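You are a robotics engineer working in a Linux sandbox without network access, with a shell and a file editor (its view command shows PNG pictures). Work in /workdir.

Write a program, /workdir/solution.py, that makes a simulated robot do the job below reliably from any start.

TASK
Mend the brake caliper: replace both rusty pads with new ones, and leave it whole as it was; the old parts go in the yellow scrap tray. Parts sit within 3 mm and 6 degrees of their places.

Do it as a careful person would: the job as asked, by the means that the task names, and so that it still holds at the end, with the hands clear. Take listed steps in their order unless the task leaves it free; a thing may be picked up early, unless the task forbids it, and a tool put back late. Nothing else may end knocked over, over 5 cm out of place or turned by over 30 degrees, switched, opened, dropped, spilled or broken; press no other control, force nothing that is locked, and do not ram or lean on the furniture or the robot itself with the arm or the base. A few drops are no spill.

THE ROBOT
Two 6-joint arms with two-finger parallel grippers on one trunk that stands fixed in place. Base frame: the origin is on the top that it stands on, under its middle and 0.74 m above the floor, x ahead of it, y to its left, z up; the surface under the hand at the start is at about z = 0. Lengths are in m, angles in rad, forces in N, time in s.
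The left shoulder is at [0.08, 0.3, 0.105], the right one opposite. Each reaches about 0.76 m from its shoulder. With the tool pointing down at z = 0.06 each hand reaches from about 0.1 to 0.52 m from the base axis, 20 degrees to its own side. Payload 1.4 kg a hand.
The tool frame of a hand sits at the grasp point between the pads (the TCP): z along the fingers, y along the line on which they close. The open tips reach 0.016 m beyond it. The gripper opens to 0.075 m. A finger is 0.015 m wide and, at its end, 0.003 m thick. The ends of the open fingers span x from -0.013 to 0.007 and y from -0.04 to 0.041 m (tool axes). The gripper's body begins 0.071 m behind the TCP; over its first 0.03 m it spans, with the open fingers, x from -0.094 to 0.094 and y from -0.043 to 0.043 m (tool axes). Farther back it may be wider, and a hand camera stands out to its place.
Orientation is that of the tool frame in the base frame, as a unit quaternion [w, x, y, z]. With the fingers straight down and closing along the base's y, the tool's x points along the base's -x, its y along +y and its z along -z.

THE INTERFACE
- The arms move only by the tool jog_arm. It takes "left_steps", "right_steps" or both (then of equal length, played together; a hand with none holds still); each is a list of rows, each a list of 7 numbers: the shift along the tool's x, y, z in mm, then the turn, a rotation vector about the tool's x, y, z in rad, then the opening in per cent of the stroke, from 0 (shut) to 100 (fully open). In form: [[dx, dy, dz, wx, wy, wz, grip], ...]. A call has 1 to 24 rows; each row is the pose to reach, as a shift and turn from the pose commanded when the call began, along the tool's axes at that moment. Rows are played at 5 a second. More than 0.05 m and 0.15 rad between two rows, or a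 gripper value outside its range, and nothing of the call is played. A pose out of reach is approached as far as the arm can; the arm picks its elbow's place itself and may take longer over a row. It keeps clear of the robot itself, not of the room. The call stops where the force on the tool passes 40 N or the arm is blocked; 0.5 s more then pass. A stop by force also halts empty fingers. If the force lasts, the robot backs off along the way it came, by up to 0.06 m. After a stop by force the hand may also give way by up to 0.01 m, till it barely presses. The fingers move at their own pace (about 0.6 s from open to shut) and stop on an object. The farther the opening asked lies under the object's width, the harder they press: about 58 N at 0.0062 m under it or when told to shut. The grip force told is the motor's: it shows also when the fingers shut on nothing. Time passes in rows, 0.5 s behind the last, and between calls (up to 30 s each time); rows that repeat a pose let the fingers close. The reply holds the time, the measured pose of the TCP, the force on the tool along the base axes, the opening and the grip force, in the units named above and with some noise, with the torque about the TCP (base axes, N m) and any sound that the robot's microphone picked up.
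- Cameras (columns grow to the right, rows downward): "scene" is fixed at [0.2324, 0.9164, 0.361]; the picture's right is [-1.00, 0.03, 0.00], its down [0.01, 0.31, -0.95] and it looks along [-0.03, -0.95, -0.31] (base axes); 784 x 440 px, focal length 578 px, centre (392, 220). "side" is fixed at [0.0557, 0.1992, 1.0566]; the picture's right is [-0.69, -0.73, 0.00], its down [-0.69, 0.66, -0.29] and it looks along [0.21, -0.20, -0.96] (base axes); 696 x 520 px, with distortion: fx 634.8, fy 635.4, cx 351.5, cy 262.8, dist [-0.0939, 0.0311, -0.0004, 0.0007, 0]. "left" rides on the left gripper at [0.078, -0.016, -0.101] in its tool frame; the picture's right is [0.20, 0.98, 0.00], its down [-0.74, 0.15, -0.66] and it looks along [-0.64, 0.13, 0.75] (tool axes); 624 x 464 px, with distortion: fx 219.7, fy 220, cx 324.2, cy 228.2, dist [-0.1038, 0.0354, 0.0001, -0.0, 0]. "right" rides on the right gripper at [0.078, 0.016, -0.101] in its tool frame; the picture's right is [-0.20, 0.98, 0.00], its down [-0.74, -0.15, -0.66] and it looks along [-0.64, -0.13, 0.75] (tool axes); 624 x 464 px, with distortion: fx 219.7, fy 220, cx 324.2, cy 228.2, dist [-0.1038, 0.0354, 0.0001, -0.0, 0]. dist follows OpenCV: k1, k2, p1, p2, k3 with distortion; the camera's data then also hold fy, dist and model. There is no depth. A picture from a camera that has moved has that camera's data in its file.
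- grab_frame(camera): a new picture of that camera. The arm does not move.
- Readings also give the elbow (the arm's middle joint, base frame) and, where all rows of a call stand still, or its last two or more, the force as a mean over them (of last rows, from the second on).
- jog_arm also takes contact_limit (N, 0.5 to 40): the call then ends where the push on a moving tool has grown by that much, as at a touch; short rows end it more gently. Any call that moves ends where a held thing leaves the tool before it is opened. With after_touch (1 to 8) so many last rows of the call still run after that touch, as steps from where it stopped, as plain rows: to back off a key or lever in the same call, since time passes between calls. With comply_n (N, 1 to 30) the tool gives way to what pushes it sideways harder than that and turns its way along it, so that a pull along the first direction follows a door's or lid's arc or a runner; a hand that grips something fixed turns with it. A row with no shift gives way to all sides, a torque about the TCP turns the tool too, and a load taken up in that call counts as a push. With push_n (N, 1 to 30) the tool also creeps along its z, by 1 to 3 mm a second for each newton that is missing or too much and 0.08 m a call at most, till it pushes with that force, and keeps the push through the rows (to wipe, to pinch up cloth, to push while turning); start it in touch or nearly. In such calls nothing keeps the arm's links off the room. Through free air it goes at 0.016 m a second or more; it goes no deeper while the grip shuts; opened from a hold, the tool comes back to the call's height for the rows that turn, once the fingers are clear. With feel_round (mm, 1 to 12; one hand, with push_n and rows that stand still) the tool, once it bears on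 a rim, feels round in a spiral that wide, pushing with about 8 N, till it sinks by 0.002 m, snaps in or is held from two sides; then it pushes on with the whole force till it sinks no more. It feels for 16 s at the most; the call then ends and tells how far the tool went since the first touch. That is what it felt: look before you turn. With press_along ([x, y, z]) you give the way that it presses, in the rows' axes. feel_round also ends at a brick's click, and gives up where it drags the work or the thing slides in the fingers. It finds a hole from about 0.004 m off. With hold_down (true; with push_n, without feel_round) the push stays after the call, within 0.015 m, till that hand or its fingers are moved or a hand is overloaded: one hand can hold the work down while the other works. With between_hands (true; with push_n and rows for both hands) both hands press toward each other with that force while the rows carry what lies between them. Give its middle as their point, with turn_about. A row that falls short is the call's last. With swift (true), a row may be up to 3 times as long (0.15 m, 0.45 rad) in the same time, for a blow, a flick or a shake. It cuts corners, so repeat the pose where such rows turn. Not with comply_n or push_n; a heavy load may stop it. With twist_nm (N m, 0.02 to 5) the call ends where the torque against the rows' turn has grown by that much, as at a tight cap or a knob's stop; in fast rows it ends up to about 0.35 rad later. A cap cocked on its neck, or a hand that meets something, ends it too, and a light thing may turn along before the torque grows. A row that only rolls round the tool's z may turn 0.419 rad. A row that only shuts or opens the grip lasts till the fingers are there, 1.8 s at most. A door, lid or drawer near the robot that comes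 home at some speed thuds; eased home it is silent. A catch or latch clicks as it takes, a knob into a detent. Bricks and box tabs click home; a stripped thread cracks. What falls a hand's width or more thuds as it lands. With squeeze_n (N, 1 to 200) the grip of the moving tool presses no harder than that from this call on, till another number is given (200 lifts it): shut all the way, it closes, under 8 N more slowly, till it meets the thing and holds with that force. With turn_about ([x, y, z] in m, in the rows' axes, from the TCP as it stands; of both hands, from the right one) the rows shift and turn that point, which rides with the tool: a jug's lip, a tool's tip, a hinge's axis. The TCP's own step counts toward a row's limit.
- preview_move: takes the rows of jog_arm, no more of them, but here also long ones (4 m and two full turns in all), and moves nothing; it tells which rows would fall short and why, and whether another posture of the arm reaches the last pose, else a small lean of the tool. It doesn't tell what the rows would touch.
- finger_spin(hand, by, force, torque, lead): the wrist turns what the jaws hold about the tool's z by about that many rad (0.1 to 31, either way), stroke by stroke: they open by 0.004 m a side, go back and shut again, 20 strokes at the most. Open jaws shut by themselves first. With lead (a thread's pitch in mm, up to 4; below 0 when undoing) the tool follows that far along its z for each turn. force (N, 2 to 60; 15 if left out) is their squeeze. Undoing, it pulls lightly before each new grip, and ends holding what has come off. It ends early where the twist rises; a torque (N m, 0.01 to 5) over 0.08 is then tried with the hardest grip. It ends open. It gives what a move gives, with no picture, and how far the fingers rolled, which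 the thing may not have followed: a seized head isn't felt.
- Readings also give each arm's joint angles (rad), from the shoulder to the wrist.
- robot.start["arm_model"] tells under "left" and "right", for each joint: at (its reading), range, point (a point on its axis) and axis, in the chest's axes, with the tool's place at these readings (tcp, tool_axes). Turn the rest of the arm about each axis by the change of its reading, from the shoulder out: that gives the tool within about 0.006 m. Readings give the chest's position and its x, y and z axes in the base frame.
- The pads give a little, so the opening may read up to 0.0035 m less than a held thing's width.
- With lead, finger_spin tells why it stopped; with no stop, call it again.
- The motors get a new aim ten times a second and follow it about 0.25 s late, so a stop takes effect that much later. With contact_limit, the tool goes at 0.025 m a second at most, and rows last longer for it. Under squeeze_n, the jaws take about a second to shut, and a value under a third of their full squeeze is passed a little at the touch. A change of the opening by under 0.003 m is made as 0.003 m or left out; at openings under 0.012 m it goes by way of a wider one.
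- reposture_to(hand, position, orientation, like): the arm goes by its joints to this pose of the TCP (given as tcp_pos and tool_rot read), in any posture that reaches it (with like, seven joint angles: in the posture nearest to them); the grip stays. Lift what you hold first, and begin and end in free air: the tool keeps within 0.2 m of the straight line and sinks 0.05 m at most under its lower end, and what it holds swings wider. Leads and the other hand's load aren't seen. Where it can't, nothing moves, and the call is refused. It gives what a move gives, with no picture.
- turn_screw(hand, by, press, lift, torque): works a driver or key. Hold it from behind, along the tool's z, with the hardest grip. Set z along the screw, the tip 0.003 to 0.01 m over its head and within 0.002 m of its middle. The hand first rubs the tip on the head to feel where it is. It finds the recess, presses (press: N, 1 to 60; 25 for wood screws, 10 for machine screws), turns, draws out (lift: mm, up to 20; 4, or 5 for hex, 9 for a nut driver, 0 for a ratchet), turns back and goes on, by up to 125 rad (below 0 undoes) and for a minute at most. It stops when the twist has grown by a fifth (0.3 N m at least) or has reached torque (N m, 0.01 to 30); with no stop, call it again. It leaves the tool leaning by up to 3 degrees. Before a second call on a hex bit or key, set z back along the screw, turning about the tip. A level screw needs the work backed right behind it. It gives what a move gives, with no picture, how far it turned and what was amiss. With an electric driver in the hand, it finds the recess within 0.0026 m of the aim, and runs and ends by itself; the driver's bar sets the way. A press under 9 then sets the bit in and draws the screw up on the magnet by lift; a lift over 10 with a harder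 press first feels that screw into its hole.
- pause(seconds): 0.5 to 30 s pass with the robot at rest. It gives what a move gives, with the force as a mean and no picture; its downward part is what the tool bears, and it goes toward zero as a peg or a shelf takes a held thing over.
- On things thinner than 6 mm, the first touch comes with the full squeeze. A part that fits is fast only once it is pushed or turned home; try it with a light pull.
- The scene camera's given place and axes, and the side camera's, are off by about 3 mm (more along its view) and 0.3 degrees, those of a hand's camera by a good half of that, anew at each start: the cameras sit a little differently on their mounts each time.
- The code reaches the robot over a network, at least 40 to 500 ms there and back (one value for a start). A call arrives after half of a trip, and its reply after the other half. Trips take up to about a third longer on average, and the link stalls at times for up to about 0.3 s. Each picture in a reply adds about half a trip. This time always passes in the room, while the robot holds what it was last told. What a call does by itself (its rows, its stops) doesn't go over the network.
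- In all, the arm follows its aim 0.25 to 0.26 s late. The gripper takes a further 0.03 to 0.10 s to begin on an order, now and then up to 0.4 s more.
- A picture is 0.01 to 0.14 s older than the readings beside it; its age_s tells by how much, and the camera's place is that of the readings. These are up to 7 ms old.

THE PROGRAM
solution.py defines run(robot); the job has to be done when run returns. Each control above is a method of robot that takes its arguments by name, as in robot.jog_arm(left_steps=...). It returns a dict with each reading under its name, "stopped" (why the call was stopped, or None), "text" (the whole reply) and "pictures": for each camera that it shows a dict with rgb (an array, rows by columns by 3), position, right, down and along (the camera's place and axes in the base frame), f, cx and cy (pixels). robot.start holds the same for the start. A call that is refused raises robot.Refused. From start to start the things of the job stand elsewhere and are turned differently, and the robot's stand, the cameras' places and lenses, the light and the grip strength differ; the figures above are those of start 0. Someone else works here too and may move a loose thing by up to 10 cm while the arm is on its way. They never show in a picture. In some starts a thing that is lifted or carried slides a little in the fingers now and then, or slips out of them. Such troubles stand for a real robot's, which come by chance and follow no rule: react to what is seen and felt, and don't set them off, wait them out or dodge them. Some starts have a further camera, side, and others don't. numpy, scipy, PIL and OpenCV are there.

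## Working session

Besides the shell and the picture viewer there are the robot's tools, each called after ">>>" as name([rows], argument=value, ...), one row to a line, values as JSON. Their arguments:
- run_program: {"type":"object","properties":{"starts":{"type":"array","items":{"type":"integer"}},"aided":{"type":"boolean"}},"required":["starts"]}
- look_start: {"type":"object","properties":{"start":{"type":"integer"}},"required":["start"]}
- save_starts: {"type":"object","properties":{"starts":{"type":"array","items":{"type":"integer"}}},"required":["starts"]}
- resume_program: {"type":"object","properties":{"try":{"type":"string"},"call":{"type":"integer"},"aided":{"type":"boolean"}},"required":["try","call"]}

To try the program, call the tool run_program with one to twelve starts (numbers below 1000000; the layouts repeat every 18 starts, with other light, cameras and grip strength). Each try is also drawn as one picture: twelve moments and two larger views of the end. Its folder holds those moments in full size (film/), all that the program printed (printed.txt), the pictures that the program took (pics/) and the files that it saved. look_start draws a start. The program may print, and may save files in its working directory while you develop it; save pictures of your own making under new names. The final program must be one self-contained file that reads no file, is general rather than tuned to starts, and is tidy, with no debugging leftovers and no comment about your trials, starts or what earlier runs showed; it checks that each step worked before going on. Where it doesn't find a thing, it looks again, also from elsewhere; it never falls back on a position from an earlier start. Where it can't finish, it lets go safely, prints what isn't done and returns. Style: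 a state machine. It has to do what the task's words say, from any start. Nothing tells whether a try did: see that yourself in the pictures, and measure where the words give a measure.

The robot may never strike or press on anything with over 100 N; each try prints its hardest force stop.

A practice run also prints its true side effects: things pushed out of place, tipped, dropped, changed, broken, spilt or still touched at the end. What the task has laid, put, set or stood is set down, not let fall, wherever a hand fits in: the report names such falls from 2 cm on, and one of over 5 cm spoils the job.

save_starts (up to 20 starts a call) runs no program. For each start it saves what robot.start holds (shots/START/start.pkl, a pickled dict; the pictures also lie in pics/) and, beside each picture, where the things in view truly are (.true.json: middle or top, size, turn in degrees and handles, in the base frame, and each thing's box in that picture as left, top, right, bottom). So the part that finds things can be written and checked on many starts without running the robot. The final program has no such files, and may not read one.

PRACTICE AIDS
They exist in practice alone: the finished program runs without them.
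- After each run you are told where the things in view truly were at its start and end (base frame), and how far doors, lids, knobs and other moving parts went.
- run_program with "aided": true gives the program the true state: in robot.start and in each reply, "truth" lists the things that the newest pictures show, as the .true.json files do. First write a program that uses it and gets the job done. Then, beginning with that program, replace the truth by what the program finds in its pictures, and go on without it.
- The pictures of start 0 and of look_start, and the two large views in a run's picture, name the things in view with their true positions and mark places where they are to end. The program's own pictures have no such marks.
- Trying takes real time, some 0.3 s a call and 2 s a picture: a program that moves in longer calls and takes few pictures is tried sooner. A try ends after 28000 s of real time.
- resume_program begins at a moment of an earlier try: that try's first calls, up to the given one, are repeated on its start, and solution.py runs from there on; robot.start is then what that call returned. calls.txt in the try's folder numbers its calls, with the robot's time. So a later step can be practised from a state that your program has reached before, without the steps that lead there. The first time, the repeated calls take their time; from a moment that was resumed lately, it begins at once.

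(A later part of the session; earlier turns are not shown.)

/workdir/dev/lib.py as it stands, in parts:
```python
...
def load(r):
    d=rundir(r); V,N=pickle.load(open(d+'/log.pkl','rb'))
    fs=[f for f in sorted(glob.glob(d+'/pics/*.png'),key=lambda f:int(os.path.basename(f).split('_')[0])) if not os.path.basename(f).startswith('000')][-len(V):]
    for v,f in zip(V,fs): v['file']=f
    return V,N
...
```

```bash
cd /workdir && cat src/e_world.py src/z_debug.py mk.sh sub.py o.sh ov.py dev/lib.py
```

```text
# ------------------------------------------------------------------------- the bench

# How far a thing may be from where it is expected: x, y, z in mm and turns in degrees, along its own axes.
ON_TABLE = (15, 15, .2, .15, .15, 10)
STANDING = (12, 12, .3, .3, 3, 10)
LYING = (15, 15, 3, 4, 4, 12)
IN_SLOT = (1, 1, .4, .5, 2, 1.5)
ON_PADS = (2, 3, 2, 5, 4, 4)
IN_LUG = (4, .4, .4, .01, 2, 1.5)
IN_FINGERS = (2, .4, 2, 1, 5, 1)
DRIFT = (.3, .3, .3, .3, .3, .3)
# Balls that fill the hand, in the tool frame: x, y, z, radius.
HAND_BALLS = np.array([(85, 0, -108, 30), (45, 0, -118, 18), (-44, 0, -120, 36), (-44, 0, -170, 60)]
                      + [(x, y, -70, 25) for x in (-75, -40, -5) for y in (-30, 30)]
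                      + [(x, y, z, r) for y in (-16, 16) for x, z, r in ((-2, 6, 10), (-12, -15, 16), (-25, -38, 24))],
                      float)
# The robot's own mast and shoulders: x, y and z ranges.
ROBOT_BOXES = np.array([[(-60, 50), (-50, 50), (0, 60)], [(-90, 25), (-25, 25), (0, 600)]]
                       + [[(0, 120), (y - 45, y + 45), (0, 160)] for y in (-300, 300)]
                       + [[(15, 105), (y - 105, y + 105), (0, 6)] for y in (-300, 300)], float)


class Thing:
    """A body on the bench. It rides with its parent, which is another thing, an arm or nothing."""

    def __init__(self, belief, name, body, material, place='lost', slack=ON_TABLE, parent=None, local=np.eye(4)):
        self.belief, self.name, self.body, self.material = belief, name, body, material
        self.boxes = np.array([np.c_[corners.min(0), corners.max(0)] for corners, _ in body.parts])
        self.is_now(place, slack, parent, local)

    @property
    def pose(self):
        return self.local if self.parent is None else self.parent.pose @ self.local

    @property
    def known(self):
        return self.place != 'lost' and (not isinstance(self.parent, Thing) or self.parent.known)

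    def is_now(self, place, slack, parent, local, pivot=np.eye(4)):
        """Note where the thing has got to, and how far it may be off there about a frame of its own."""
        self.place, self.slack, self.parent, self.local, self.pivot = place, in_radians(slack), parent, local, pivot
        self.doubt()

    def doubt(self):
        self.belief.loosen(self, 0, self.slack)

    def correct(self, change):
        self.local = self.local @ self.pivot @ nudged(np.eye(4), change) @ inverse(self.pivot)


def box_distance(boxes, points):
    """Distance from each point to the nearest of the boxes."""
    beyond = np.maximum(np.maximum(boxes[:, :, 0] - points[:, None], points[:, None] - boxes[:, :, 1]), 0)
    return np.linalg.norm(beyond, axis=2).min(1)


class Bench:
    """What is known of the things, and the ways of looking at them."""

    def __init__(self, belief):
        self.belief, self.things = belief, []

    def add(self, *description):
        self.things.append(Thing(self.belief, *description))
        return self.things[-1]

    def scene(self, arm, without=()):
        to_camera = inverse(arm.camera)
        return arm.own_parts() + [(thing.body, to_camera @ thing.pose) for thing in self.things
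                                  if thing not in without and thing.known]

    def clearance(self, balls, without=()):
        """Least gap between the balls (x, y, z, radius) and anything that is known."""
        gaps = [box_distance(ROBOT_BOXES, balls[:, :3])]
        gaps += [box_distance(thing.boxes, apply(inverse(thing.pose), balls[:, :3]))
                 for thing in self.things if thing not in without and thing.known]
        return (np.min(gaps, axis=0) - balls[:, 3]).min()

    def hand_clearance(self, tool, without=()):
        return self.clearance(np.c_[apply(tool, HAND_BALLS[:, :3]), HAND_BALLS[:, 3]], without)

    def sight(self, arm, view, thing, good=.4, starts=()):
        """Fit a thing to the view, from where it is expected or from other starts, and learn from the fit."""
        held = thing.parent is arm
        self.belief.loosen(thing, 1, thing.slack / 2 if held else np.minimum(thing.slack / 4, in_radians(DRIFT)))
        centre, dependence, link = apply(thing.pose, thing.body.middle), {}, thing
        while isinstance(link, Thing):
            dependence[link], link = levers(link.pose @ link.pivot, centre), link.parent
        if not held:
            dependence[arm.lasting] = dependence[arm.play] = -arm.jacobian(arm.joints + arm.offsets, centre)
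        to_camera = np.kron(np.eye(2), arm.camera[:3, :3].T)
        covariance, gain = self.belief.predict({subject: to_camera @ matrix for subject, matrix in dependence.items()})
        expected, others = inverse(arm.camera) @ thing.pose, self.scene(arm, [thing])
        reaches = (10, 7, 5, 3, 2, 2) if thing.parent is None else (6, 4, 3, 2, 2)
        result = max((fit(view, thing.body, start, others, expected, covariance, reaches)
                      for start in starts or [expected]), key=lambda found: found.quality)
        note(self, arm, view, thing, expected, result, others, good)  #D
        if result.quality < good:
            return False
        for _ in range(3):
            self.belief.correct(gain @ centred_offset(thing.body, result.pose, inverse(arm.camera) @ thing.pose))
        self.belief.sharpen(covariance, gain, result.information / 2)
        return True

    def track(self, arm, view, thing, good=.45):
        """Sight a thing, searching its neighbourhood if it is not quite where it is expected."""
        if self.sight(arm, view, thing, good + .1):
            return True
        thing.doubt()
        to_camera = inverse(arm.camera)
        centre = at(*apply(thing.pose, thing.body.middle))
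        guesses = [to_camera @ centre @ at(z=z, yaw=yaw) @ inverse(centre) @ thing.pose
                   for yaw in (-6, 0, 6) for z in (-5, 0, 5)]
        found = search(view, thing.body, guesses, grid(24, 3) @ to_camera[:3, :3].T, self.scene(arm, [thing]))
        return self.sight(arm, view, thing, good, [to_camera @ thing.pose] + [start for _, start in found[:3]])

    def hot_spots(self, arm, view, thing, height, size, count):
        """Places on the bench where the view shows most of a thing's colour at this height."""
        pitch = 4
        x, y = np.meshgrid(np.arange(60, 520, pitch), np.arange(-480, 540, pitch))
        points = apply(inverse(arm.camera), np.c_[x.ravel(), y.ravel(), np.full(x.size, height)])
        pixels = view.project(points)
        heat = np.zeros(len(points), np.float32)
        seen = np.flatnonzero(view.shows(pixels) & (points[:, 2] > 30))
        heat[seen] = view.classes[pixels[seen, 1].astype(int), pixels[seen, 0].astype(int), thing.material]
        hot = np.flatnonzero(heat > .3)
        hidden = cast(self.scene(arm, [thing]), points[hot] / points[hot, 2:])[1]
        heat[hot[(hidden == thing.material) | (hidden == HAND)]] = 0
        heat = cv2.GaussianBlur(np.where(heat > .3, heat, 0).reshape(x.shape), (0, 0), size / pitch / 3)
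        spots = []
        while len(spots) < count and heat.max() > .1:
            best = heat.argmax()
            spots.append((x.flat[best], y.flat[best]))
            heat[np.hypot(x - x.flat[best], y - y.flat[best]) < size] = 0
        return spots

    def discover(self, arm, view, thing, body, lies, height, size):
        """Poses, best first, where a body with the thing's colour may be, lying in one of these ways."""
        to_camera = inverse(arm.camera)
        others = self.scene(arm, [thing] + [part for part in self.things if part.parent is thing])
        found = []
        for x, y in self.hot_spots(arm, view, thing, height, size, 5):
            guesses = [to_camera @ at(x, y) @ lie for lie in lies]
            found += search(view, body, guesses, grid(.6 * size, .06 * size) @ to_camera[:3, :3].T, others)
        found.sort(key=lambda entry: -entry[0])
        log('discover', thing.name, [(round(float(s), 2), (arm.camera @ f)[:2, 3].round(), round(yaw_of(arm.camera @ f))) for s, f in found[:3]])  #D
        return [arm.camera @ frame for score, frame in found[:3] if score > .5]

    def is_bare(self, arm, view, centre, radius):
        """Whether the table shows empty round a point, as far as it is in sight."""
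        shifts = grid(radius, 4)
        points = apply(inverse(arm.camera), shifts[np.linalg.norm(shifts, axis=1) <= radius] + [*centre[:2], 0])
        free = points[view.shows(view.project(points)) & (cast(self.scene(arm), points / points[:, 2:])[2] < 0)]
        log('bare', len(free) / len(points), view.likeness(free, np.full(len(free), TABLE)) if len(free) else 0)  #D
        return len(free) > .3 * len(points) and view.likeness(free, np.full(len(free), TABLE)) > .75




import pickle, time
np.set_printoptions(precision=2, suppress=True, linewidth=200)
OUT = open('out.txt', 'w'); NOTES = []; VIEWS = []; T0 = time.process_time()
def log(*a): print(*[round(float(x), 2) if isinstance(x, (float, np.floating)) else x for x in a], file=OUT, flush=True)
def show(e): return '[' + ' '.join(f'{x:.1f}' for x in np.r_[e[:3], np.degrees(e[3:])]) + ']'
_look = Arm.look
def look(self):
    v = _look(self); v.number = len(VIEWS); VIEWS.append(dict(side=self.side, camera=self.camera, width=self.width, mount=self.mount)); return v
Arm.look = look
BODIES = dict(CALIPER=CALIPER, HOLDER=HOLDER, TRAY=TRAY, OLD_PAD=OLD_PAD, NEW_PAD=NEW_PAD, PIN=PIN, SPRING=SPRING, F0=FINGERS[-1], F1=FINGERS[1], PALM=PALM)
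def bname(b): return next((k for k, v in BODIES.items() if v is b), None)
def note(bench, arm, view, thing, expected, result, others, good):
    e = offset(arm.camera @ result.pose, arm.camera @ expected)
    t = template(view, thing.body, result.pose, others, False)
    like = view.likeness(*t) if t else -1
    log(f'  #{view.number} n{len(NOTES)} {thing.name} q{result.quality:.2f} n{result.count} l{like:.2f}', show(e), '' if result.quality >= good else 'BAD')
    NOTES.append(dict(view=view.number, name=thing.name, place=thing.place, body=bname(thing.body), pose=result.pose, expected=expected, q=result.quality, others=[(bname(b), T) for b, T in others], camera=arm.camera, d=arm.offsets.copy()))
LAST = {}
_read = Arm.read
def read(self, reply):
    _read(self, reply); LAST['r'] = reply
    if 'truth' in reply and 'c' not in LAST:
        c = [t for t in things_of(reply) if t['name'] == 'pad spring']
        if c: LAST['c'] = np.array([*c[0]['centre'][:2], 0]) * 1000
Arm.read = read
def things_of(r):
    t = r.get('truth', []); return t['things'] if isinstance(t, dict) else t
def true_things(job, name):
    return [((np.array(t['centre']) * 1000 - LAST.get('c', 0)).round().astype(int).tolist(), t['yaw'], t['tilt']) for t in things_of(LAST['r']) if t['name'] == name]
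def true_pin(job, side):
    return [(-c[0] - 8, c[1] - 24 * side, c[2], y + 90, t - 90) for c, y, t in true_things(job, 'pad pin') if abs(c[1] - 24 * side) < 24]
def save():
    log('cpu', time.process_time() - T0, 'clock', LAST['r'].get('clock'))
    pickle.dump((VIEWS, NOTES), open('log.pkl', 'wb'))
cd /workdir
if [ "$1" = final ]; then cat src/[a-y]_*.py | grep -v '#D$' > solution.py; else cat src/[a-z]_*.py > solution.py; fi
python -m pyflakes solution.py 2>/dev/null; python -c "import ast;ast.parse(open('/workdir/solution.py').read())"
def sub(p,a,b,n=1):
    p='/workdir/src/'+{'a':'a_geometry','b':'b_shapes','c':'c_vision','d':'d_arm','e':'e_world','f':'f_job','z':'z_debug'}[p]+'.py'
    s=open(p).read(); assert s.count(a)>=1,(p,a); assert n!=1 or s.count(a)==1,('many',p,a); open(p,'w').write(s.replace(a,b))
cat $(ls -d /workdir/runs/$1* | tail -1)/out.txt
# ov.py RUN COLS SCALE n3 n5 v7 ...  (nK: note overlay, eK: with expected too, vK: plain view)
exec(open('/workdir/dev/lib.py').read())
V,N=load(sys.argv[1]); ims=[]; sc=int(sys.argv[3])
for a in sys.argv[4:]:
    k=int(a[1:])
    if a[0]=='v': im=cv2.imread(V[k]['file']); im=cv2.resize(im[:330,60:560],None,fx=sc,fy=sc,interpolation=cv2.INTER_CUBIC)
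    else:
        n=N[k]; B=BODIES[n['body']]
        im=overlay(view_of(V[n['view']]),[(B,n['pose'])]+([(B,n['expected'])] if a[0]=='e' else []),[(BODIES[b],T) for b,T in n['others'] if b],scale=sc).copy()
    cv2.putText(im,a,(3,14),0,.5,(255,255,255),2); ims.append(im)
tile(ims,int(sys.argv[2]))
import os, sys, glob, json
sys.path.insert(0,'/workdir')
from tile import tile
exec(''.join(open(f).read() for f in sorted(glob.glob('/workdir/src/[a-z]_*.py'))).replace("OUT = open('out.txt', 'w')","OUT = sys.stdout"),globals())
def rundir(r): return sorted(glob.glob(f'/workdir/runs/{r}*'))[-1]
def load(r):
    d=rundir(r); V,N=pickle.load(open(d+'/log.pkl','rb'))
    fs=[f for f in sorted(glob.glob(d+'/pics/*.png'),key=lambda f:int(os.path.basename(f).split('_')[0])) if not os.path.basename(f).startswith('000')][-len(V):]
    for v,f in zip(V,fs): v['file']=f
    return V,N
def view_of(v):
    j=json.load(open(v['file'][:-4]+'.json')); j['rgb']=cv2.imread(v['file'])[...,::-1].copy(); return View(j)
def overlay(view,scene,others=(),box=None,scale=3,pad=25):
    im=cv2.resize((view.image[...,::-1]*255).astype(np.uint8),None,fx=scale,fy=scale,interpolation=cv2.INTER_CUBIC); allp=[]
    for n,(b,T) in enumerate(scene):
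        e=visible_edges(view,b,T,list(others)); allp.append(np.clip(view.project(apply(T,b.corners)),0,view.size))
        if e is None: continue
        for p in (e[1]+.5)*scale-.5: cv2.circle(im,(int(round(p[0]*16)),int(round(p[1]*16))),14,[(0,255,0),(255,0,255),(255,255,0),(0,255,255),(0,0,255)][n%5],-1,cv2.LINE_AA,4)
    if box is None:
        p=np.vstack(allp); box=np.r_[np.maximum(p.min(0)-pad,0),p.max(0)+pad].astype(int)
    return im[box[1]*scale:box[3]*scale,box[0]*scale:box[2]*scale]
```

```bash
cd /workdir && cat src/f_job.py
```

```text
# --------------------------------------------------------------------------- the job

CRUISE, CARRY = 135, 175          # heights of the tool when it is empty and when it carries a pad
TILT = 30                         # of the left hand at the caliper
TOUCH = (-2, 0, 10)               # where the fingers take a thing, in the tool frame
PARKED = 69.5                     # how far a pin is drawn to clear the pads and still hang in its lug
HARDEST = 30                      # newtons on a pin
PIN_GRIP = tool_at((5.7, 0, 0), 0, TILT, (-1.5, 0, 8))
SPRING_GRIP = tool_at((0, 0, 12.5), -90, TILT, TOUCH)
REST = {'left': tool_at((260, 300, 175), 0, 0), 'right': tool_at((250, -300, 175), 0, 0)}
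LOOKOUTS = {'left': [(260, 130, 0), (260, 300, 0), (200, 60, -20), (330, 60, -20), (320, 230, -20)],
            'right': [(220, -190, 10), (320, -220, 10), (190, -120, 10), (330, -110, 20), (230, -330, 0)]}


def pad_grip(heading, tilt):
    """The fingers on both faces of the back plate, under its notch."""
    return tool_at((2.5, 0, 58), heading, tilt, TOUCH)


def turned(lies, step):
    return [at(yaw=yaw) @ lie for lie in lies for yaw in range(0, 360, step)]


class Job:
    """The state machine. Each state does one step, checks it, and returns the next state."""

    def __init__(self, robot):
        belief = Belief()
        self.left, self.right = self.arms = [Arm(robot, side, belief) for side in ('left', 'right')]
        self.bench = Bench(belief)
        add = self.bench.add
        self.caliper = caliper = add('caliper', CALIPER, RED)
        self.tray, self.holder = add('tray', TRAY, YELLOW), add('holder', HOLDER, DARK)
        self.spring = add('spring', SPRING, STEEL, 'seated', IN_SLOT, caliper, SPRING_SEAT)
        self.pins = {side: add('pin', PIN, YELLOW, 'seated', IN_LUG, caliper, PIN_SEATS[side]) for side in SIGNS}
        self.old_pads = {side: add('old pad', OLD_PAD, RUST, 'seated', IN_SLOT, caliper, PAD_SEATS[side])
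                         for side in SIGNS}
        self.new_pads = {side: add('new pad', NEW_PAD, BLUE, 'holder', IN_SLOT, self.holder, seat)
                         for side, seat in zip(SIGNS, HOLDER_SEATS)}
        self.part = self.side = None

    # ---- looking

    def find(self, arm, thing, lies, height, size, lookouts):
        """Look for a thing on the table from one lookout after the other."""
        contents = [part for part in self.bench.things if part.parent is thing and part.place != 'lost']
        whole = Body(thing.body.parts + sum((placed(part.body.parts, part.local) for part in contents), []), 20)
        for x, y, heading in lookouts:
            arm.travel(tool_at((x, y, 195), heading, 8), CRUISE)
            view = arm.look()
            for frame in self.bench.discover(arm, view, thing, whole, lies, height, size):
                thing.is_now('table', ON_TABLE, None, at(*frame[:2, 3], yaw=yaw_of(frame)))
                if self.bench.track(arm, view, thing):
                    return
                thing.place = 'lost'
        raise Trouble(f'the {thing.name} is not to be found')

    def see(self, arm, thing):
        """Look at a thing afresh, and at what it rests in."""
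        view = arm.look()
        if thing.parent is None:
            return self.bench.track(arm, view, thing)
        return (thing.parent is arm or self.bench.track(arm, view, thing.parent)) and self.bench.sight(arm, view, thing)

    def see_held(self, arm, thing, against=None):
        """Look at how a thing sits in the fingers, and at where it is to go."""
        view = arm.look()
        if not self.bench.sight(arm, view, thing):
            raise Trouble(f'the {thing.name} is not in the fingers as it was')
        if against and not self.bench.track(arm, view, against):
            raise Trouble(f'the {against.name} is not where it was')
        return view

    # ---- handling

    def grasp(self, arm, thing, grip, opening, width, squeeze=200):
        """Come down on a thing, looking on the way, and shut the fingers on it."""
        heights = (30, 0) if thing.parent is self.caliper else (85, 30, 0)
        for loose in (thing, thing.parent):
            if loose not in (None, self.caliper):
                loose.doubt()
        arm.opening = opening
        arm.travel(at(z=heights[0]) @ thing.pose @ grip, CRUISE)
        for height in heights:
            if height < heights[0]:
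                arm.glide(at(z=height + 22) @ thing.pose @ grip, at(z=height) @ thing.pose @ grip)
            if not self.see(arm, thing):
                raise Trouble(f'the {thing.name} is not where it was')
        arm.settle(thing.pose @ grip, .7)
        arm.set_opening(0, squeeze_n=squeeze)
        log('grasp', thing.name, arm.width, show(offset(arm.pose, thing.pose @ grip)))  #D
        if abs(arm.width - width) > 3.5:
            arm.set_opening(opening)
            raise Trouble(f'the fingers missed the {thing.name}')
        thing.is_now('held', IN_FINGERS, arm, inverse(grip), grip @ at(*TOUCH))

    def lift(self, arm, thing, height):
        arm.glide(*(at(z=height * k / 3) @ arm.pose for k in (1, 2, 3)))
        self.see_held(arm, thing)

    def lower(self, arm, thing, goal, beyond):
        """Lower a held thing towards the goal till it bears; returns how far above the goal it stays."""
        tool = goal @ inverse(thing.local)
        height = reached = thing.pose[2, 3] - goal[2, 3]
        sag = thing.pose[2, 3] - (arm.command @ inverse(arm.aim(arm.pose)) @ thing.pose)[2, 3] + arm.trim[2]
        height -= sag
        while height > -beyond and reached - height - sag < 3.5:
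            height -= np.clip(height - 3, 2.5, 9)
            arm.glide(at(z=height) @ tool)
            reached = thing.pose[2, 3] - goal[2, 3]
            log('  lower', round(height), round(sag, 1), show(offset(thing.pose, goal)))  #D
        return reached

    def let_go(self, arm, opening):
        """Take the load off, open the fingers and go up."""
        arm.glide(arm.pose)
        arm.set_opening(opening)
        arm.glide(at(z=35) @ arm.pose)

    def free_spots(self, thing, radius, grips):
        """Poses on the table for a thing, best first: clear all round, and in easy reach with each (arm, grip)."""
        x0, y0 = self.caliper.pose[:2, 3]
        spots = []
        for x, y in itertools.product(np.arange(110, x0 + 40, 15), np.arange(-215, 260, 15)):
            room = self.bench.clearance(np.array([[x, y, 15, radius]]), [thing])
            for frame in [at(x, y, yaw=yaw) for yaw in range(0, 360, 15)] if room > 0 else []:
                if all((frame @ grip)[:2, 0] @ (arm.pivots[0, :2] - (x, y)) > 0 for arm, grip in grips):
                    gap = min(self.bench.hand_clearance(frame @ grip, [thing]) for _, grip in grips)
                    spots.append((min(room + 10, gap, 28) - .02 * np.hypot(x - x0, y - y0), frame))
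        for score, frame in sorted(spots, key=lambda spot: -spot[0]):
            if score > 0 and all(arm.margin(at(z=z) @ frame @ grip) > 8 for arm, grip in grips for z in (0, 85)):
                log('spot', round(score), frame[:2, 3], yaw_of(frame))  #D
                yield frame

    def set_on_table(self, thing, grips, opening, slack):
        """Set a held thing down upright on bare table, where the grips can take it again."""
        arm, radius, tried = thing.parent, 42, []
        for spot in self.free_spots(thing, radius, [(arm, inverse(thing.local))] + grips):
            if any(distance(spot, other) < radius for other in tried):
                continue
            tried.append(spot)
            arm.travel(at(z=45) @ spot @ inverse(thing.local), CRUISE if thing is self.spring else CARRY)
            if self.bench.is_bare(arm, self.see_held(arm, thing), spot[:3, 3], radius):
                arm.glide(at(z=12) @ spot @ inverse(thing.local))
                arm.settle(at(z=12) @ spot @ inverse(thing.local), 1)
                self.lower(arm, thing, spot, 14)
                thing.is_now('table', slack, None, spot)
                self.let_go(arm, opening)
                if not self.see(arm, thing):
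                    raise Trouble(f'the {thing.name} did not stay where it was put')
                return
        raise Trouble(f'there is no room for the {thing.name}')

    def put_in_caliper(self, thing, seat, way_in):
        """Carry a held thing over its seat, look at each offset of the way in, and work it down."""
        arm = self.left

        def tool(step=np.eye(4)):
            return self.caliper.pose @ seat @ step @ inverse(thing.local)

        arm.travel(tool(way_in[0]), 0 if distance(arm.pose, tool()) < 60 else CARRY)
        for step in way_in:
            if step is not way_in[0]:
                arm.glide(tool(step))
            self.see_held(arm, thing, self.caliper)
            arm.settle(tool(step))
        for _ in range(3):
            height = self.lower(arm, thing, self.caliper.pose @ seat @ at(x=way_in[-1][0, 3]), 6)
            if height < .5:
                return
            log('jiggle', height)  #D
            arm.glide(*(tool(at(x, y, height - 5)) for x, y in ((3, 0), (0, 4), (0, 4), (-2, 0), (0, -4), (0, -4), (0, 0))))
        if height > 4:
            arm.glide(tool(way_in[0]))
            raise Trouble(f'the {thing.name} does not go in')

    def drawn(self):
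        """How far the pin at hand is out of its seat."""
        return -(inverse(self.caliper.pose @ PIN_SEATS[self.side]) @ self.part.pose)[0, 3]

    def pin_tool(self, drawn):
        return self.caliper.pose @ PIN_SEATS[self.side] @ at(x=-drawn) @ inverse(self.part.local)

    def slide_pin(self, target, hardest):
        """Slide the held pin along its holes, pressing as hard as that takes; a click at its seat ends it too."""
        arm, force = self.left, 0.
        sign = np.sign(target - self.drawn())
        direction = -sign * self.caliper.pose[:3, 0]
        for _ in range(60):
            goal = self.drawn() + sign * min(5, sign * (target - self.drawn()))
            arm.glide(self.pin_tool(goal), force=force * direction)
            lag = sign * (goal - self.drawn())
            log(f'  slide {goal:.0f} F{force:.1f}', show(offset(arm.pose, self.pin_tool(goal))), arm.reply['left_force'], arm.heard, true_pin(self, self.side))  #D
            if sign * (target - self.drawn()) < 1 or (force >= hardest and lag > 3) or (arm.heard and goal < 4):
                break
            force = 0 if lag < -4 else np.clip(force + lag / arm.give(direction), 0, hardest)
        arm.glide(self.pin_tool(self.drawn() - .3 * sign * force))

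    def release_pin(self, place):
        pin, drawn = self.part, self.drawn()
        in_lug = at(x=27 + max(drawn, 0))
        pin.is_now(place, IN_LUG, self.caliper,
                   PIN_SEATS[self.side] @ at(x=-drawn) @ in_lug @ at(pitch=-3 * (drawn > 50)) @ inverse(in_lug), in_lug)
        self.let_go(self.left, 30)
        if not self.see(self.left, pin):
            raise Trouble('the pin is not in its lug')
        log('released', self.drawn(), true_pin(self, self.side))  #D

    # ---- states

    def survey(self):
        for arm in self.arms:
            arm.travel(REST[arm.side], 0)
            arm.calibrate(arm.look())
        self.find(self.left, self.caliper, [at(yaw=yaw) for yaw in range(-20, 21, 10)], 50, 70, LOOKOUTS['left'])
        self.find(self.left, self.tray, turned([np.eye(4)], 10)[:18], 10, 100, LOOKOUTS['left'][1:])
        self.find(self.right, self.holder, turned([np.eye(4)], 10), 12, 80, LOOKOUTS['right'])
        self.right.travel(REST['right'], CRUISE)
        return self.choose

    def choose(self):
        """Go on with the first step that is still to do."""
        stripping = any(pad.place != 'tray' for pad in self.old_pads.values())
        refitting = stripping or any(pad.place != 'seated' for pad in self.new_pads.values())
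        steps = [(self.pins, 'parked', self.take_pin)] * refitting
        steps += [({0: self.spring}, 'table', self.take_spring)] * refitting
        steps += [(self.old_pads, 'tray', self.take_old_pad), (self.new_pads, 'seated', self.take_new_pad),
                  ({0: self.spring}, 'seated', self.take_spring), (self.pins, 'seated', self.take_pin)]
        self.refitting = refitting
        for parts, place, state in steps:
            for self.side, self.part in parts.items():
                if self.part.place != place:
                    return state
        return self.inspect

    def take_pin(self):
        self.grasp(self.left, self.part, PIN_GRIP, 30, 13.5)
        return self.park_pin if self.refitting else self.press_pin

    def park_pin(self):
        for hardest in (HARDEST, 4, 4, 4):
            self.slide_pin(PARKED, hardest)
            self.see_held(self.left, self.part, self.caliper)
            self.left.settle(self.pin_tool(self.drawn()))
            log('drawn', self.drawn(), true_pin(self, self.side))  #D
            if abs(self.drawn() - PARKED) < 1.5:
                break
        self.release_pin('parked')
        if not PARKED - 3 < self.drawn() < PARKED + 5:
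            self.part.place = 'ajar'
            raise Trouble('the pin is not drawn as far as it should be')
        return self.choose

    def press_pin(self):
        self.left.settle(self.pin_tool(self.drawn()))
        self.slide_pin(-12, HARDEST)
        self.release_pin('seated')
        if self.drawn() > 2:
            self.part.place = 'ajar'
            raise Trouble('the pin is not home')
        return self.choose

    def take_spring(self):
        seated = self.spring.parent is self.caliper
        self.grasp(self.left, self.spring, SPRING_GRIP, 64, 50, 20)
        self.lift(self.left, self.spring, 24 if seated else 12)
        return self.set_spring_aside if self.refitting else self.seat_spring

    def set_spring_aside(self):
        self.set_on_table(self.spring, [], 66, ON_TABLE)
        return self.choose

    def seat_spring(self):
        arm, spring = self.left, self.spring
        self.put_in_caliper(spring, SPRING_SEAT, [at(z=28), at(z=8)])
        spring.is_now('seated', ON_PADS, self.caliper, SPRING_SEAT, at(z=12))
        self.let_go(arm, 62)
        seen = self.see(arm, spring)
        arm.travel(self.caliper.pose @ tool_at((-20, 0, 140), 0, 15), CRUISE)
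        seen = self.see(arm, spring) and seen
        error = offset(spring.local, SPRING_SEAT)
        log('spring', show(error), true_things(self, 'pad spring'))  #D
        if not seen or (np.abs(error) > in_radians((2, 1.8, 1.5, 4, 3, 4))).any():
            spring.place = 'ajar'
            raise Trouble('the spring does not lie in the notches')
        return self.choose

    def take_old_pad(self):
        self.grasp(self.left, self.part, pad_grip(90 * self.side, TILT), 22, 5)
        self.lift(self.left, self.part, 76)
        return self.lay_in_tray

    def lay_in_tray(self):
        """Put the pad's foot on the tray's floor, leaning far over, so that it lies down as the fingers leave."""
        arm, pad = self.part.parent, self.part
        arm.travel(tool_at((*self.tray.pose[:2, 3] + (20, -20), 185), -60, 15), CARRY)
        self.tray.doubt()
        self.see_held(arm, pad, self.tray)
        options = []
        for yaw, way in itertools.product(range(0, 360, 15), SIGNS):
            foot = at(0, 45 * self.side, 4, yaw=yaw) @ at(x=-33 * way)
            leaning, flat = (foot @ at(pitch=way * lean) @ at(x=-15 * (way > 0)) for lean in (45, 90))
            tool = self.tray.pose @ leaning @ inverse(pad.local)
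            ease = min(self.bench.hand_clearance(tool, [pad]), arm.margin(tool), arm.margin(at(z=50) @ tool))
            options.append((ease, leaning, flat))
        ease, leaning, flat = max(options, key=lambda option: option[0])
        log('tray', ease)  #D
        arm.travel(at(z=45) @ self.tray.pose @ leaning @ inverse(pad.local), 150)
        self.see_held(arm, pad, self.tray)
        arm.glide(at(z=20) @ self.tray.pose @ leaning @ inverse(pad.local))
        self.lower(arm, pad, self.tray.pose @ leaning, 14)
        pad.is_now('tray', LYING, self.tray, flat, at(*pad.body.middle, pitch=90))
        arm.set_opening(30)
        arm.glide(arm.pose @ at(z=-35), at(z=40) @ arm.pose @ at(z=-35))
        view = arm.look()
        self.bench.track(arm, view, self.tray)
        self.bench.track(arm, view, pad, .3)
        log('laid', true_things(self, 'rusty pad'))  #D
        return self.choose

    def take_new_pad(self):
        pad = self.part
        if pad.place == 'table':
            self.right.travel(REST['right'], CRUISE)
            self.grasp(self.left, pad, pad_grip(90 * self.side, TILT), 26, 5)
            self.lift(self.left, pad, 12)
            return self.seat_pad
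        arm = self.right
        self.left.travel(REST['left'], CRUISE)
        grips = [pad_grip(heading, tilt) for tilt in (10, 20, 30, 40) for heading in (90, -90)]
        grip = max(grips, key=lambda grip: min(12, *(arm.margin(at(z=z) @ pad.pose @ grip) for z in (0, 85))))
        self.grasp(arm, pad, grip, 22, 5)
        self.lift(arm, pad, 30)
        return self.stand_pad

    def stand_pad(self):
        self.set_on_table(self.part, [(self.left, pad_grip(90 * self.side, TILT))], 22, STANDING)
        return self.choose

    def seat_pad(self):
        arm, pad, seat = self.left, self.part, PAD_SEATS[self.side]
        self.put_in_caliper(pad, seat, [at(x=5, z=76), at(x=4, z=56), at(x=.8, z=51)])
        pad.is_now('seated', IN_SLOT, self.caliper, seat)
        self.let_go(arm, 20)
        if not self.see(arm, pad):
            raise Trouble('the new pad does not sit in the caliper')
        log('fitted', show(offset(pad.local, seat)), true_things(self, 'new blue pad'))  #D
        return self.choose

    def inspect(self):
        self.left.travel(self.caliper.pose @ tool_at((-20, 0, 140), 0, 15), CRUISE)
        self.see(self.left, self.spring)
        self.left.travel(REST['left'], CRUISE)
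        return None


def run(robot):
    job = Job(robot)
    state, troubles = job.survey, 0
    try:  #D
        while state:
            log('==', state.__name__, LAST['r'].get('clock'))  #D
            try:
                state = state()
            except Trouble as trouble:
                log('TROUBLE', trouble)  #D
                print(trouble)
                troubles += 1
                state = job.choose if job.part and job.part.place == 'ajar' and troubles < 4 else None
    finally:  #D
        save()  #D
```

```bash
cd /workdir && ls runs runs/012* | head -60 && cat tile.py && python -c "
import pickle,numpy as np
np.set_printoptions(precision=3,suppress=True)
for l in pickle.load(open('dev/lay.pkl','rb')): print(l)"
```

```text
runs:
002_start0
003_start0
004_start13
004_start3
004_start4
004_start9
005_start0
006_start0
007_start0
008_start0
009_start0
010_start0
011_start0
012_start1
012_start4
012_start8

runs/012_start1:
calls.txt
film
film.png
log.pkl
out.txt
pics
printed.txt
solution.py

runs/012_start4:
calls.txt
film
film.png
log.pkl
out.txt
pics
printed.txt
solution.py

runs/012_start8:
calls.txt
film
film.png
log.pkl
out.txt
pics
printed.txt
solution.py
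import cv2,sys,numpy as np
def tile(ims,cols,out='v/c.png'):
    rows=[]
    for i in range(0,len(ims),cols):
        r=ims[i:i+cols]; h=max(x.shape[0] for x in r)
        rows.append(np.hstack([cv2.copyMakeBorder(x,0,h-x.shape[0],0,2,cv2.BORDER_CONSTANT) for x in r]))
    w=max(r.shape[1] for r in rows)
    cv2.imwrite(out,np.vstack([cv2.copyMakeBorder(r,0,2,0,w-r.shape[1],cv2.BORDER_CONSTANT) for r in rows]))
if __name__=='__main__': tile([cv2.imread(f) for f in sys.argv[2:]],int(sys.argv[1]))
([0.31, 0.05], [0.178, -0.078], -36.0, [0.531, 0.02], -15.0)
([0.36, 0.1], [0.241, -0.105], 0.0, [0.55, 0.222], -2.0)
([0.36, -0.05], [0.393, -0.261], 6.0, [0.595, 0.104], 4.0)
([0.31, -0.05], [0.365, -0.307], 11.0, [0.528, 0.017], -6.0)
([0.26, 0.1], [0.336, -0.081], 2.0, [0.464, 0.237], 7.0)
([0.36, 0.1], [0.328, -0.138], -3.0, [0.572, 0.16], 17.0)
([0.36, 0.1], [0.282, -0.156], 24.0, [0.631, 0.219], 1.0)
([0.36, 0.15], [0.197, -0.061], 40.0, [0.608, 0.173], 0.0)
([0.26, 0.1], [0.159, -0.099], -18.0, [0.471, 0.099], 2.0)
([0.26, 0.05], [0.346, -0.208], 30.0, [0.484, 0.13], -5.0)
([0.26, 0.1], [0.147, -0.054], -29.0, [0.466, 0.25], 12.0)
([0.31, 0.05], [0.23, -0.136], 38.0, [0.545, 0.166], -6.0)
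([0.31, 0.05], [0.331, -0.149], 0.0, [0.574, 0.051], -2.0)
([0.36, 0.1], [0.217, -0.089], 23.0, [0.572, 0.194], -6.0)
([0.36, 0.05], [0.348, -0.175], 10.0, [0.579, 0.148], 1.0)
([0.36, 0.15], [0.312, -0.106], -25.0, [0.559, 0.136], 12.0)
([0.36, 0.15], [0.385, -0.078], 12.0, [0.581, 0.305], 7.0)
([0.31, 0.0], [0.3, -0.201], 26.0, [0.549, 0.014], -10.0)
```

View /workdir/start0/pics/000_side.png

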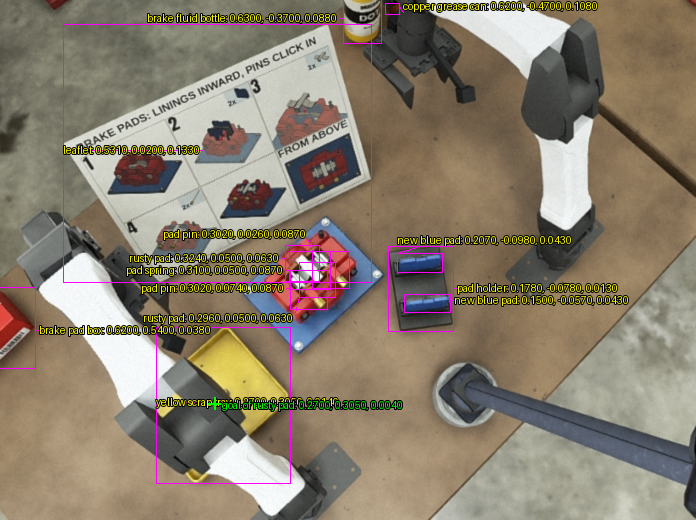

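```bash
cd /workdir && sh o.sh 012_start8 | grep -v '  slide' | cut -c1-170 | head -190
```

```text
== survey 0.0
calibrate left 0.88 [ 4.16 -2.61 -1.34]
calibrate right 0.92 [-0.76 -0.4  -2.25]
discover caliper [(0.67, array([256., 102.]), 0), (0.61, array([256., 102.]), -10), (0.6, array([256., 102.]), 10)]
  #2 n0 caliper q0.78 n909 l0.87 [0.1 6.7 -1.2 0.6 2.0 1.1] 
discover tray [(0.98, array([224., 358.]), 0), (0.96, array([218., 364.]), 170), (0.95, array([224., 358.]), 10)]
  #3 n1 tray q0.91 n195 l0.95 [-1.1 -1.0 -2.4 -0.2 0.4 0.2] 
discover holder [(0.77, array([163., -87.]), -20), (0.73, array([163., -87.]), -10), (0.69, array([163., -82.]), -30)]
  #4 n2 holder q0.76 n227 l0.89 [-2.5 -3.1 6.0 1.1 -0.5 1.9] 
== choose 18.9
== take_pin 18.9
  #5 n3 caliper q0.63 n564 l0.93 [1.3 -3.4 4.6 -1.2 -0.5 0.0] 
  #5 n4 pin q0.68 n129 l0.65 [-1.1 0.1 -0.0 -0.0 -0.2 0.3] 
  #6 n5 caliper q0.64 n509 l0.87 [0.2 -3.0 1.8 -0.4 -0.2 -0.2] 
  #6 n6 pin q0.65 n91 l0.64 [-0.1 0.1 0.0 -0.0 -0.1 -0.1] 
grasp pin 13.4 [-0.4 -0.3 -0.0 -0.0 -0.1 0.1]
== park_pin 28.5
  #7 n7 pin q0.67 n105 l0.85 [-0.5 0.1 -0.5 -0.1 -2.6 0.5] 
  #7 n8 caliper q0.75 n609 l0.86 [0.5 -1.9 1.6 -0.3 -0.3 -0.3] 
drawn 72.24 [(72, 1, 86, -1.0, 1)]
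  #8 n9 pin q0.72 n117 l0.86 [-0.5 0.1 -0.0 -0.1 -0.1 0.1] 
  #8 n10 caliper q0.76 n591 l0.80 [0.8 0.9 0.3 0.0 -0.1 0.2] 
drawn 68.5 [(66, 0, 86, -1.0, 1)]
  #9 n11 caliper q0.77 n655 l0.87 [0.1 -0.8 0.4 -0.1 -0.1 -0.1] 
  #9 n12 pin q0.79 n261 l0.81 [0.3 1.0 1.0 -0.0 0.5 -0.5] 
released 68.03 [(66, 0, 85, -1.0, 3)]
== choose 55.2
== take_pin 55.2
  #10 n13 caliper q0.72 n607 l0.92 [-0.3 -0.2 -0.1 -0.0 0.0 0.4] 
  #10 n14 pin q0.68 n123 l0.75 [0.3 0.1 0.0 -0.0 -0.1 0.2] 
  #11 n15 caliper q0.63 n495 l0.91 [0.4 -0.6 0.7 -0.1 -0.1 0.0] 
  #11 n16 pin q0.59 n85 l0.64 [-0.0 -0.0 -0.0 0.0 0.1 -0.0] 
grasp pin 13.4 [-0.6 -0.7 -0.5 -0.2 -0.1 0.0]
== park_pin 61.9
  #12 n17 pin q0.61 n101 l0.87 [-0.6 0.1 -0.4 -0.1 -2.8 0.6] 
  #12 n18 caliper q0.79 n645 l0.82 [-0.6 -2.1 1.4 -0.2 -0.1 -0.3] 
drawn 69.63 [(70, 1, 86, -1.0, 1)]
  #13 n19 caliper q0.80 n710 l0.88 [1.4 0.2 0.6 -0.0 -0.2 0.1] 
  #13 n20 pin q0.78 n269 l0.85 [-0.7 1.3 0.4 -0.0 0.2 -0.6] 
released 70.16 [(70, 1, 84, -1.0, 4)]
== choose 85.4
== take_spring 85.4
  #14 n21 caliper q0.70 n435 l0.84 [-2.3 -0.4 -0.6 0.1 0.6 0.1] 
  #14 n22 spring q0.75 n267 l0.90 [-0.0 0.3 -0.1 -0.0 -0.1 0.5] 
  #15 n23 caliper q0.70 n416 l0.92 [-0.1 -1.0 0.1 -0.1 -0.0 -0.1] 
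  #15 n24 spring q0.78 n211 l0.76 [0.1 0.0 -0.2 0.0 0.1 0.1] 
grasp spring 49.3 [0.3 -0.5 -0.8 0.0 -0.0 -0.1]
  #16 n25 spring q0.77 n175 l0.64 [-0.2 -0.5 0.5 -0.1 0.1 -0.1] 
== set_spring_aside 97.8
spot 24 [305. -80.] 60.0
  #17 n26 spring q0.54 n152 l0.83 [0.1 -0.0 0.3 -0.2 -0.5 -0.1] 
bare 0.95 1.0
  lower 3 -0.8 [-0.9 0.7 3.3 0.1 -0.1 -0.2]
  lower 1 -0.8 [-0.7 0.7 2.9 0.1 -0.1 -0.2]
  lower -2 -0.8 [-0.8 0.6 2.4 -0.0 -0.2 -0.2]
  #18 n27 spring q0.68 n247 l0.96 [1.8 -0.5 1.9 -0.3 -0.1 -0.0] 
== choose 110.2
== take_old_pad 110.2
  #19 n28 caliper q0.71 n470 l0.85 [-0.6 -0.6 0.3 -0.1 0.1 -0.0] 
  #19 n29 old pad q0.69 n141 l0.61 [-0.2 0.1 -0.0 -0.0 0.5 0.1] 
  #20 n30 caliper q0.72 n400 l0.86 [-0.2 -0.1 -0.2 0.0 0.0 0.0] 
  #20 n31 old pad q0.76 n120 l0.63 [-0.2 0.2 -0.1 -0.0 0.0 -0.1] 
grasp old pad 4.8 [0.1 -0.7 0.1 -0.0 0.1 0.1]
  #21 n32 old pad q0.69 n110 l0.55 [-0.2 -2.0 -0.2 -1.9 0.2 0.1] 
== lay_in_tray 122.6
  #22 n33 old pad q0.79 n148 l0.57 [0.2 -0.1 -0.2 -0.1 -0.1 -0.0] 
  #22 n34 tray q0.82 n164 l0.92 [-0.5 -0.5 -0.5 -0.0 0.1 0.7] 
tray 2.14
  #23 n35 old pad q0.55 n103 l0.57 [-0.0 -0.1 -0.2 0.1 0.1 -0.2] 
  #23 n36 tray q0.44 n134 l0.97 [-0.5 -1.4 -0.4 -0.0 0.1 0.0] BAD
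  #23 n37 tray q0.56 n149 l0.99 [-0.1 -4.2 -0.6 -0.0 0.2 -0.2] 
  lower 11 -6.4 [0.3 6.6 4.9 2.0 -0.7 -0.9]
  lower 3 -6.4 [-0.4 5.7 -1.6 1.7 -0.5 -0.9]
  lower 0 -6.4 [-0.3 3.1 -1.9 0.9 -0.1 -0.6]
  #24 n38 tray q0.57 n169 l0.94 [-0.7 0.3 -0.4 0.1 0.2 -0.0] 
  #24 n39 old pad q0.22 n68 l0.64 [-2.1 0.4 -1.3 0.5 0.6 0.4] BAD
  #24 n40 old pad q0.72 n178 l0.80 [-6.3 -11.3 -0.0 -0.0 1.1 0.0] 
laid [([-45, 199, 12], -15.0, 90), ([14, 0, 63], 90.0, 0)]
== choose 137.4
== take_old_pad 137.4
  #25 n41 caliper q0.75 n445 l0.86 [-0.6 -1.6 0.6 -0.2 -0.0 -0.2] 
  #25 n42 old pad q0.65 n129 l0.55 [-0.1 0.0 -0.0 -0.0 0.5 0.2] 
  #26 n43 caliper q0.66 n359 l0.79 [-0.3 -0.1 -0.4 -0.0 0.1 -0.1] 
  #26 n44 old pad q0.73 n98 l0.54 [-0.0 0.1 -0.1 -0.0 -0.0 0.0] 
grasp old pad 4.8 [0.3 0.2 -0.6 0.1 0.1 0.0]
  #27 n45 old pad q0.58 n135 l0.47 [0.5 -0.6 0.5 -0.5 -0.5 -0.1] 
== lay_in_tray 148.9
  #28 n46 old pad q0.53 n138 l0.48 [-0.0 -0.2 0.1 -0.2 -0.0 0.1] 
  #28 n47 tray q0.89 n176 l0.92 [-1.0 3.8 -0.6 0.0 0.2 0.1] 
tray 11.24
  #29 n48 old pad q0.61 n152 l0.56 [0.2 -0.2 0.1 -0.1 -0.1 -0.1] 
  #29 n49 tray q0.75 n112 l0.94 [-3.8 0.7 -0.8 -0.0 0.6 0.1] 
  lower 11 -5.0 [3.2 -4.0 5.3 -1.2 -1.1 0.6]
  lower 3 -5.0 [1.7 -1.3 2.5 -0.4 -0.5 0.2]
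  #30 n50 tray q0.57 n106 l0.90 [-1.5 0.7 -0.3 0.0 0.3 0.0] 
  #30 n51 old pad q0.22 n65 l0.65 [-0.2 2.6 1.2 1.5 0.1 -3.2] BAD
  #30 n52 old pad q0.70 n179 l0.78 [-7.8 9.2 3.2 1.6 1.1 -3.1] 
laid [([-45, 200, 12], -15.0, 90), ([-51, 308, 12], -138.0, 90)]
== choose 164.5
== take_new_pad 164.5
  #31 n53 holder q0.76 n277 l0.79 [-7.4 4.4 0.4 0.5 -0.1 0.1] 
  #31 n54 new pad q0.75 n237 l0.85 [0.2 -0.4 -0.1 0.5 0.5 -0.1] 
  #32 n55 holder q0.90 n297 l0.87 [-0.4 -0.3 -1.0 0.1 0.2 -0.2] 
  #32 n56 new pad q0.93 n208 l0.90 [0.0 0.1 0.2 0.1 0.1 -0.1] 
  #33 n57 holder q0.97 n281 l0.88 [-0.2 -0.3 -0.6 -0.0 0.2 -0.1] 
  #33 n58 new pad q0.94 n182 l0.86 [-0.2 0.1 0.0 0.0 -0.0 0.1] 
grasp new pad 4.8 [-0.0 0.0 0.3 0.0 0.0 0.1]
  #34 n59 new pad q0.90 n156 l0.89 [0.1 0.4 0.3 0.6 -0.1 0.2] 
== stand_pad 179.1
spot 18 [ 275. -155.] 15.0
  #35 n60 new pad q0.95 n169 l0.85 [0.1 0.3 0.1 0.2 -0.1 0.1] 
bare 0.75 0.93
  lower 3 -0.6 [-1.1 -0.2 2.5 0.1 0.2 -0.2]
  lower 1 -0.6 [-1.1 -0.2 0.5 0.0 0.3 -0.2]
  lower -2 -0.6 [-1.1 -0.3 -1.8 0.1 0.2 -0.2]
  lower -4 -0.6 [-1.3 -0.5 -2.3 0.0 0.3 -0.2]
  lower -7 -0.6 [-1.6 -0.6 -3.0 0.2 0.2 -0.2]
  #36 n61 new pad q0.93 n255 l0.84 [-1.1 -1.5 -1.0 -0.2 0.4 -0.3] 
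== choose 193.8
== take_new_pad 193.8
  #37 n62 new pad q0.97 n278 l0.79 [9.3 -1.5 1.7 -0.4 0.6 0.3] 
  #38 n63 new pad q0.90 n209 l0.80 [2.2 -0.8 1.4 -0.2 -0.1 0.1] 
  #39 n64 new pad q0.80 n167 l0.80 [0.4 -0.3 0.8 -0.1 -0.1 0.1] 
grasp new pad 4.8 [-0.3 0.3 -0.8 0.1 -0.0 -0.3]
  #40 n65 new pad q0.79 n117 l0.87 [-0.4 3.2 0.6 2.4 0.4 -0.4] 
== seat_pad 214.2
  #41 n66 new pad q0.81 n122 l0.82 [-0.2 -0.1 0.3 -0.4 0.3 0.1] 
  #41 n67 caliper q0.67 n444 l0.80 [0.0 -0.4 0.1 -0.1 0.1 0.3] 
  #42 n68 new pad q0.81 n119 l0.87 [-0.1 0.3 0.3 -0.1 0.1 0.1] 
  #42 n69 caliper q0.65 n456 l0.79 [-0.5 -1.1 0.5 -0.1 0.0 -0.1] 
  #43 n70 new pad q0.83 n114 l0.83 [0.0 0.0 0.3 -0.2 -0.0 0.0] 
  #43 n71 caliper q0.68 n458 l0.85 [-0.1 -0.4 0.1 -0.0 0.0 -0.0] 
  lower 42 -0.5 [0.0 -0.7 42.4 -0.5 0.2 -0.0]
  lower 33 -0.5 [-0.2 -0.0 33.6 -0.4 0.2 0.1]
  lower 24 -0.5 [-0.3 -0.5 24.4 -0.5 0.1 0.2]
  lower 15 -0.5 [-0.6 -0.2 15.5 -0.5 0.1 0.2]
  lower 6 -0.5 [0.2 -0.2 7.6 -0.5 0.1 0.2]
  lower 3 -0.5 [-0.5 -1.0 4.2 -0.5 0.1 0.1]
  lower 0 -0.5 [-0.1 -0.7 3.0 -0.5 0.1 0.2]
  lower -2 -0.5 [-0.4 -1.3 -1.2 -0.3 0.3 0.0]
  lower -4 -0.5 [-0.2 -1.1 -1.9 -0.4 0.2 0.1]
  lower -7 -0.5 [-0.3 -1.3 -2.2 -0.6 0.0 0.0]
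  #44 n72 caliper q0.65 n435 l0.82 [1.2 0.6 -0.1 0.0 -0.1 0.2] 
  #44 n73 new pad q0.78 n150 l0.74 [0.3 0.1 -0.1 -0.1 0.3 0.2] 
fitted [0.2 0.2 -0.0 -0.1 0.3 0.2] [([-14, 1, 63], -90.0, 0), ([-68, -210, 43], -108.0, 0)]
== choose 237.0
== take_new_pad 237.0
  #45 n74 holder q0.85 n411 l0.84 [1.9 0.5 1.1 0.2 -0.2 0.2] 
  #45 n75 new pad q0.80 n213 l0.82 [0.0 -0.2 -0.1 0.2 0.4 -0.1] 
  #46 n76 holder q0.78 n349 l0.85 [-0.1 -0.4 -0.3 -0.2 0.1 -0.2] 
  #46 n77 new pad q0.93 n234 l0.91 [-0.0 -0.0 -0.1 0.0 -0.0 -0.1] 
  #47 n78 holder q0.80 n312 l0.89 [-0.5 -0.4 -0.2 -0.2 0.2 -0.0] 
  #47 n79 new pad q0.88 n173 l0.88 [-0.0 0.0 -0.1 0.0 -0.0 0.0] 
grasp new pad 4.8 [-0.2 0.2 0.2 -0.1 0.1 0.1]
  #48 n80 new pad q0.93 n164 l0.88 [0.2 1.1 0.3 1.1 -0.1 0.2] 
== stand_pad 252.7
TROUBLE there is no room for the new pad
cpu 18.5 clock 252.7
```

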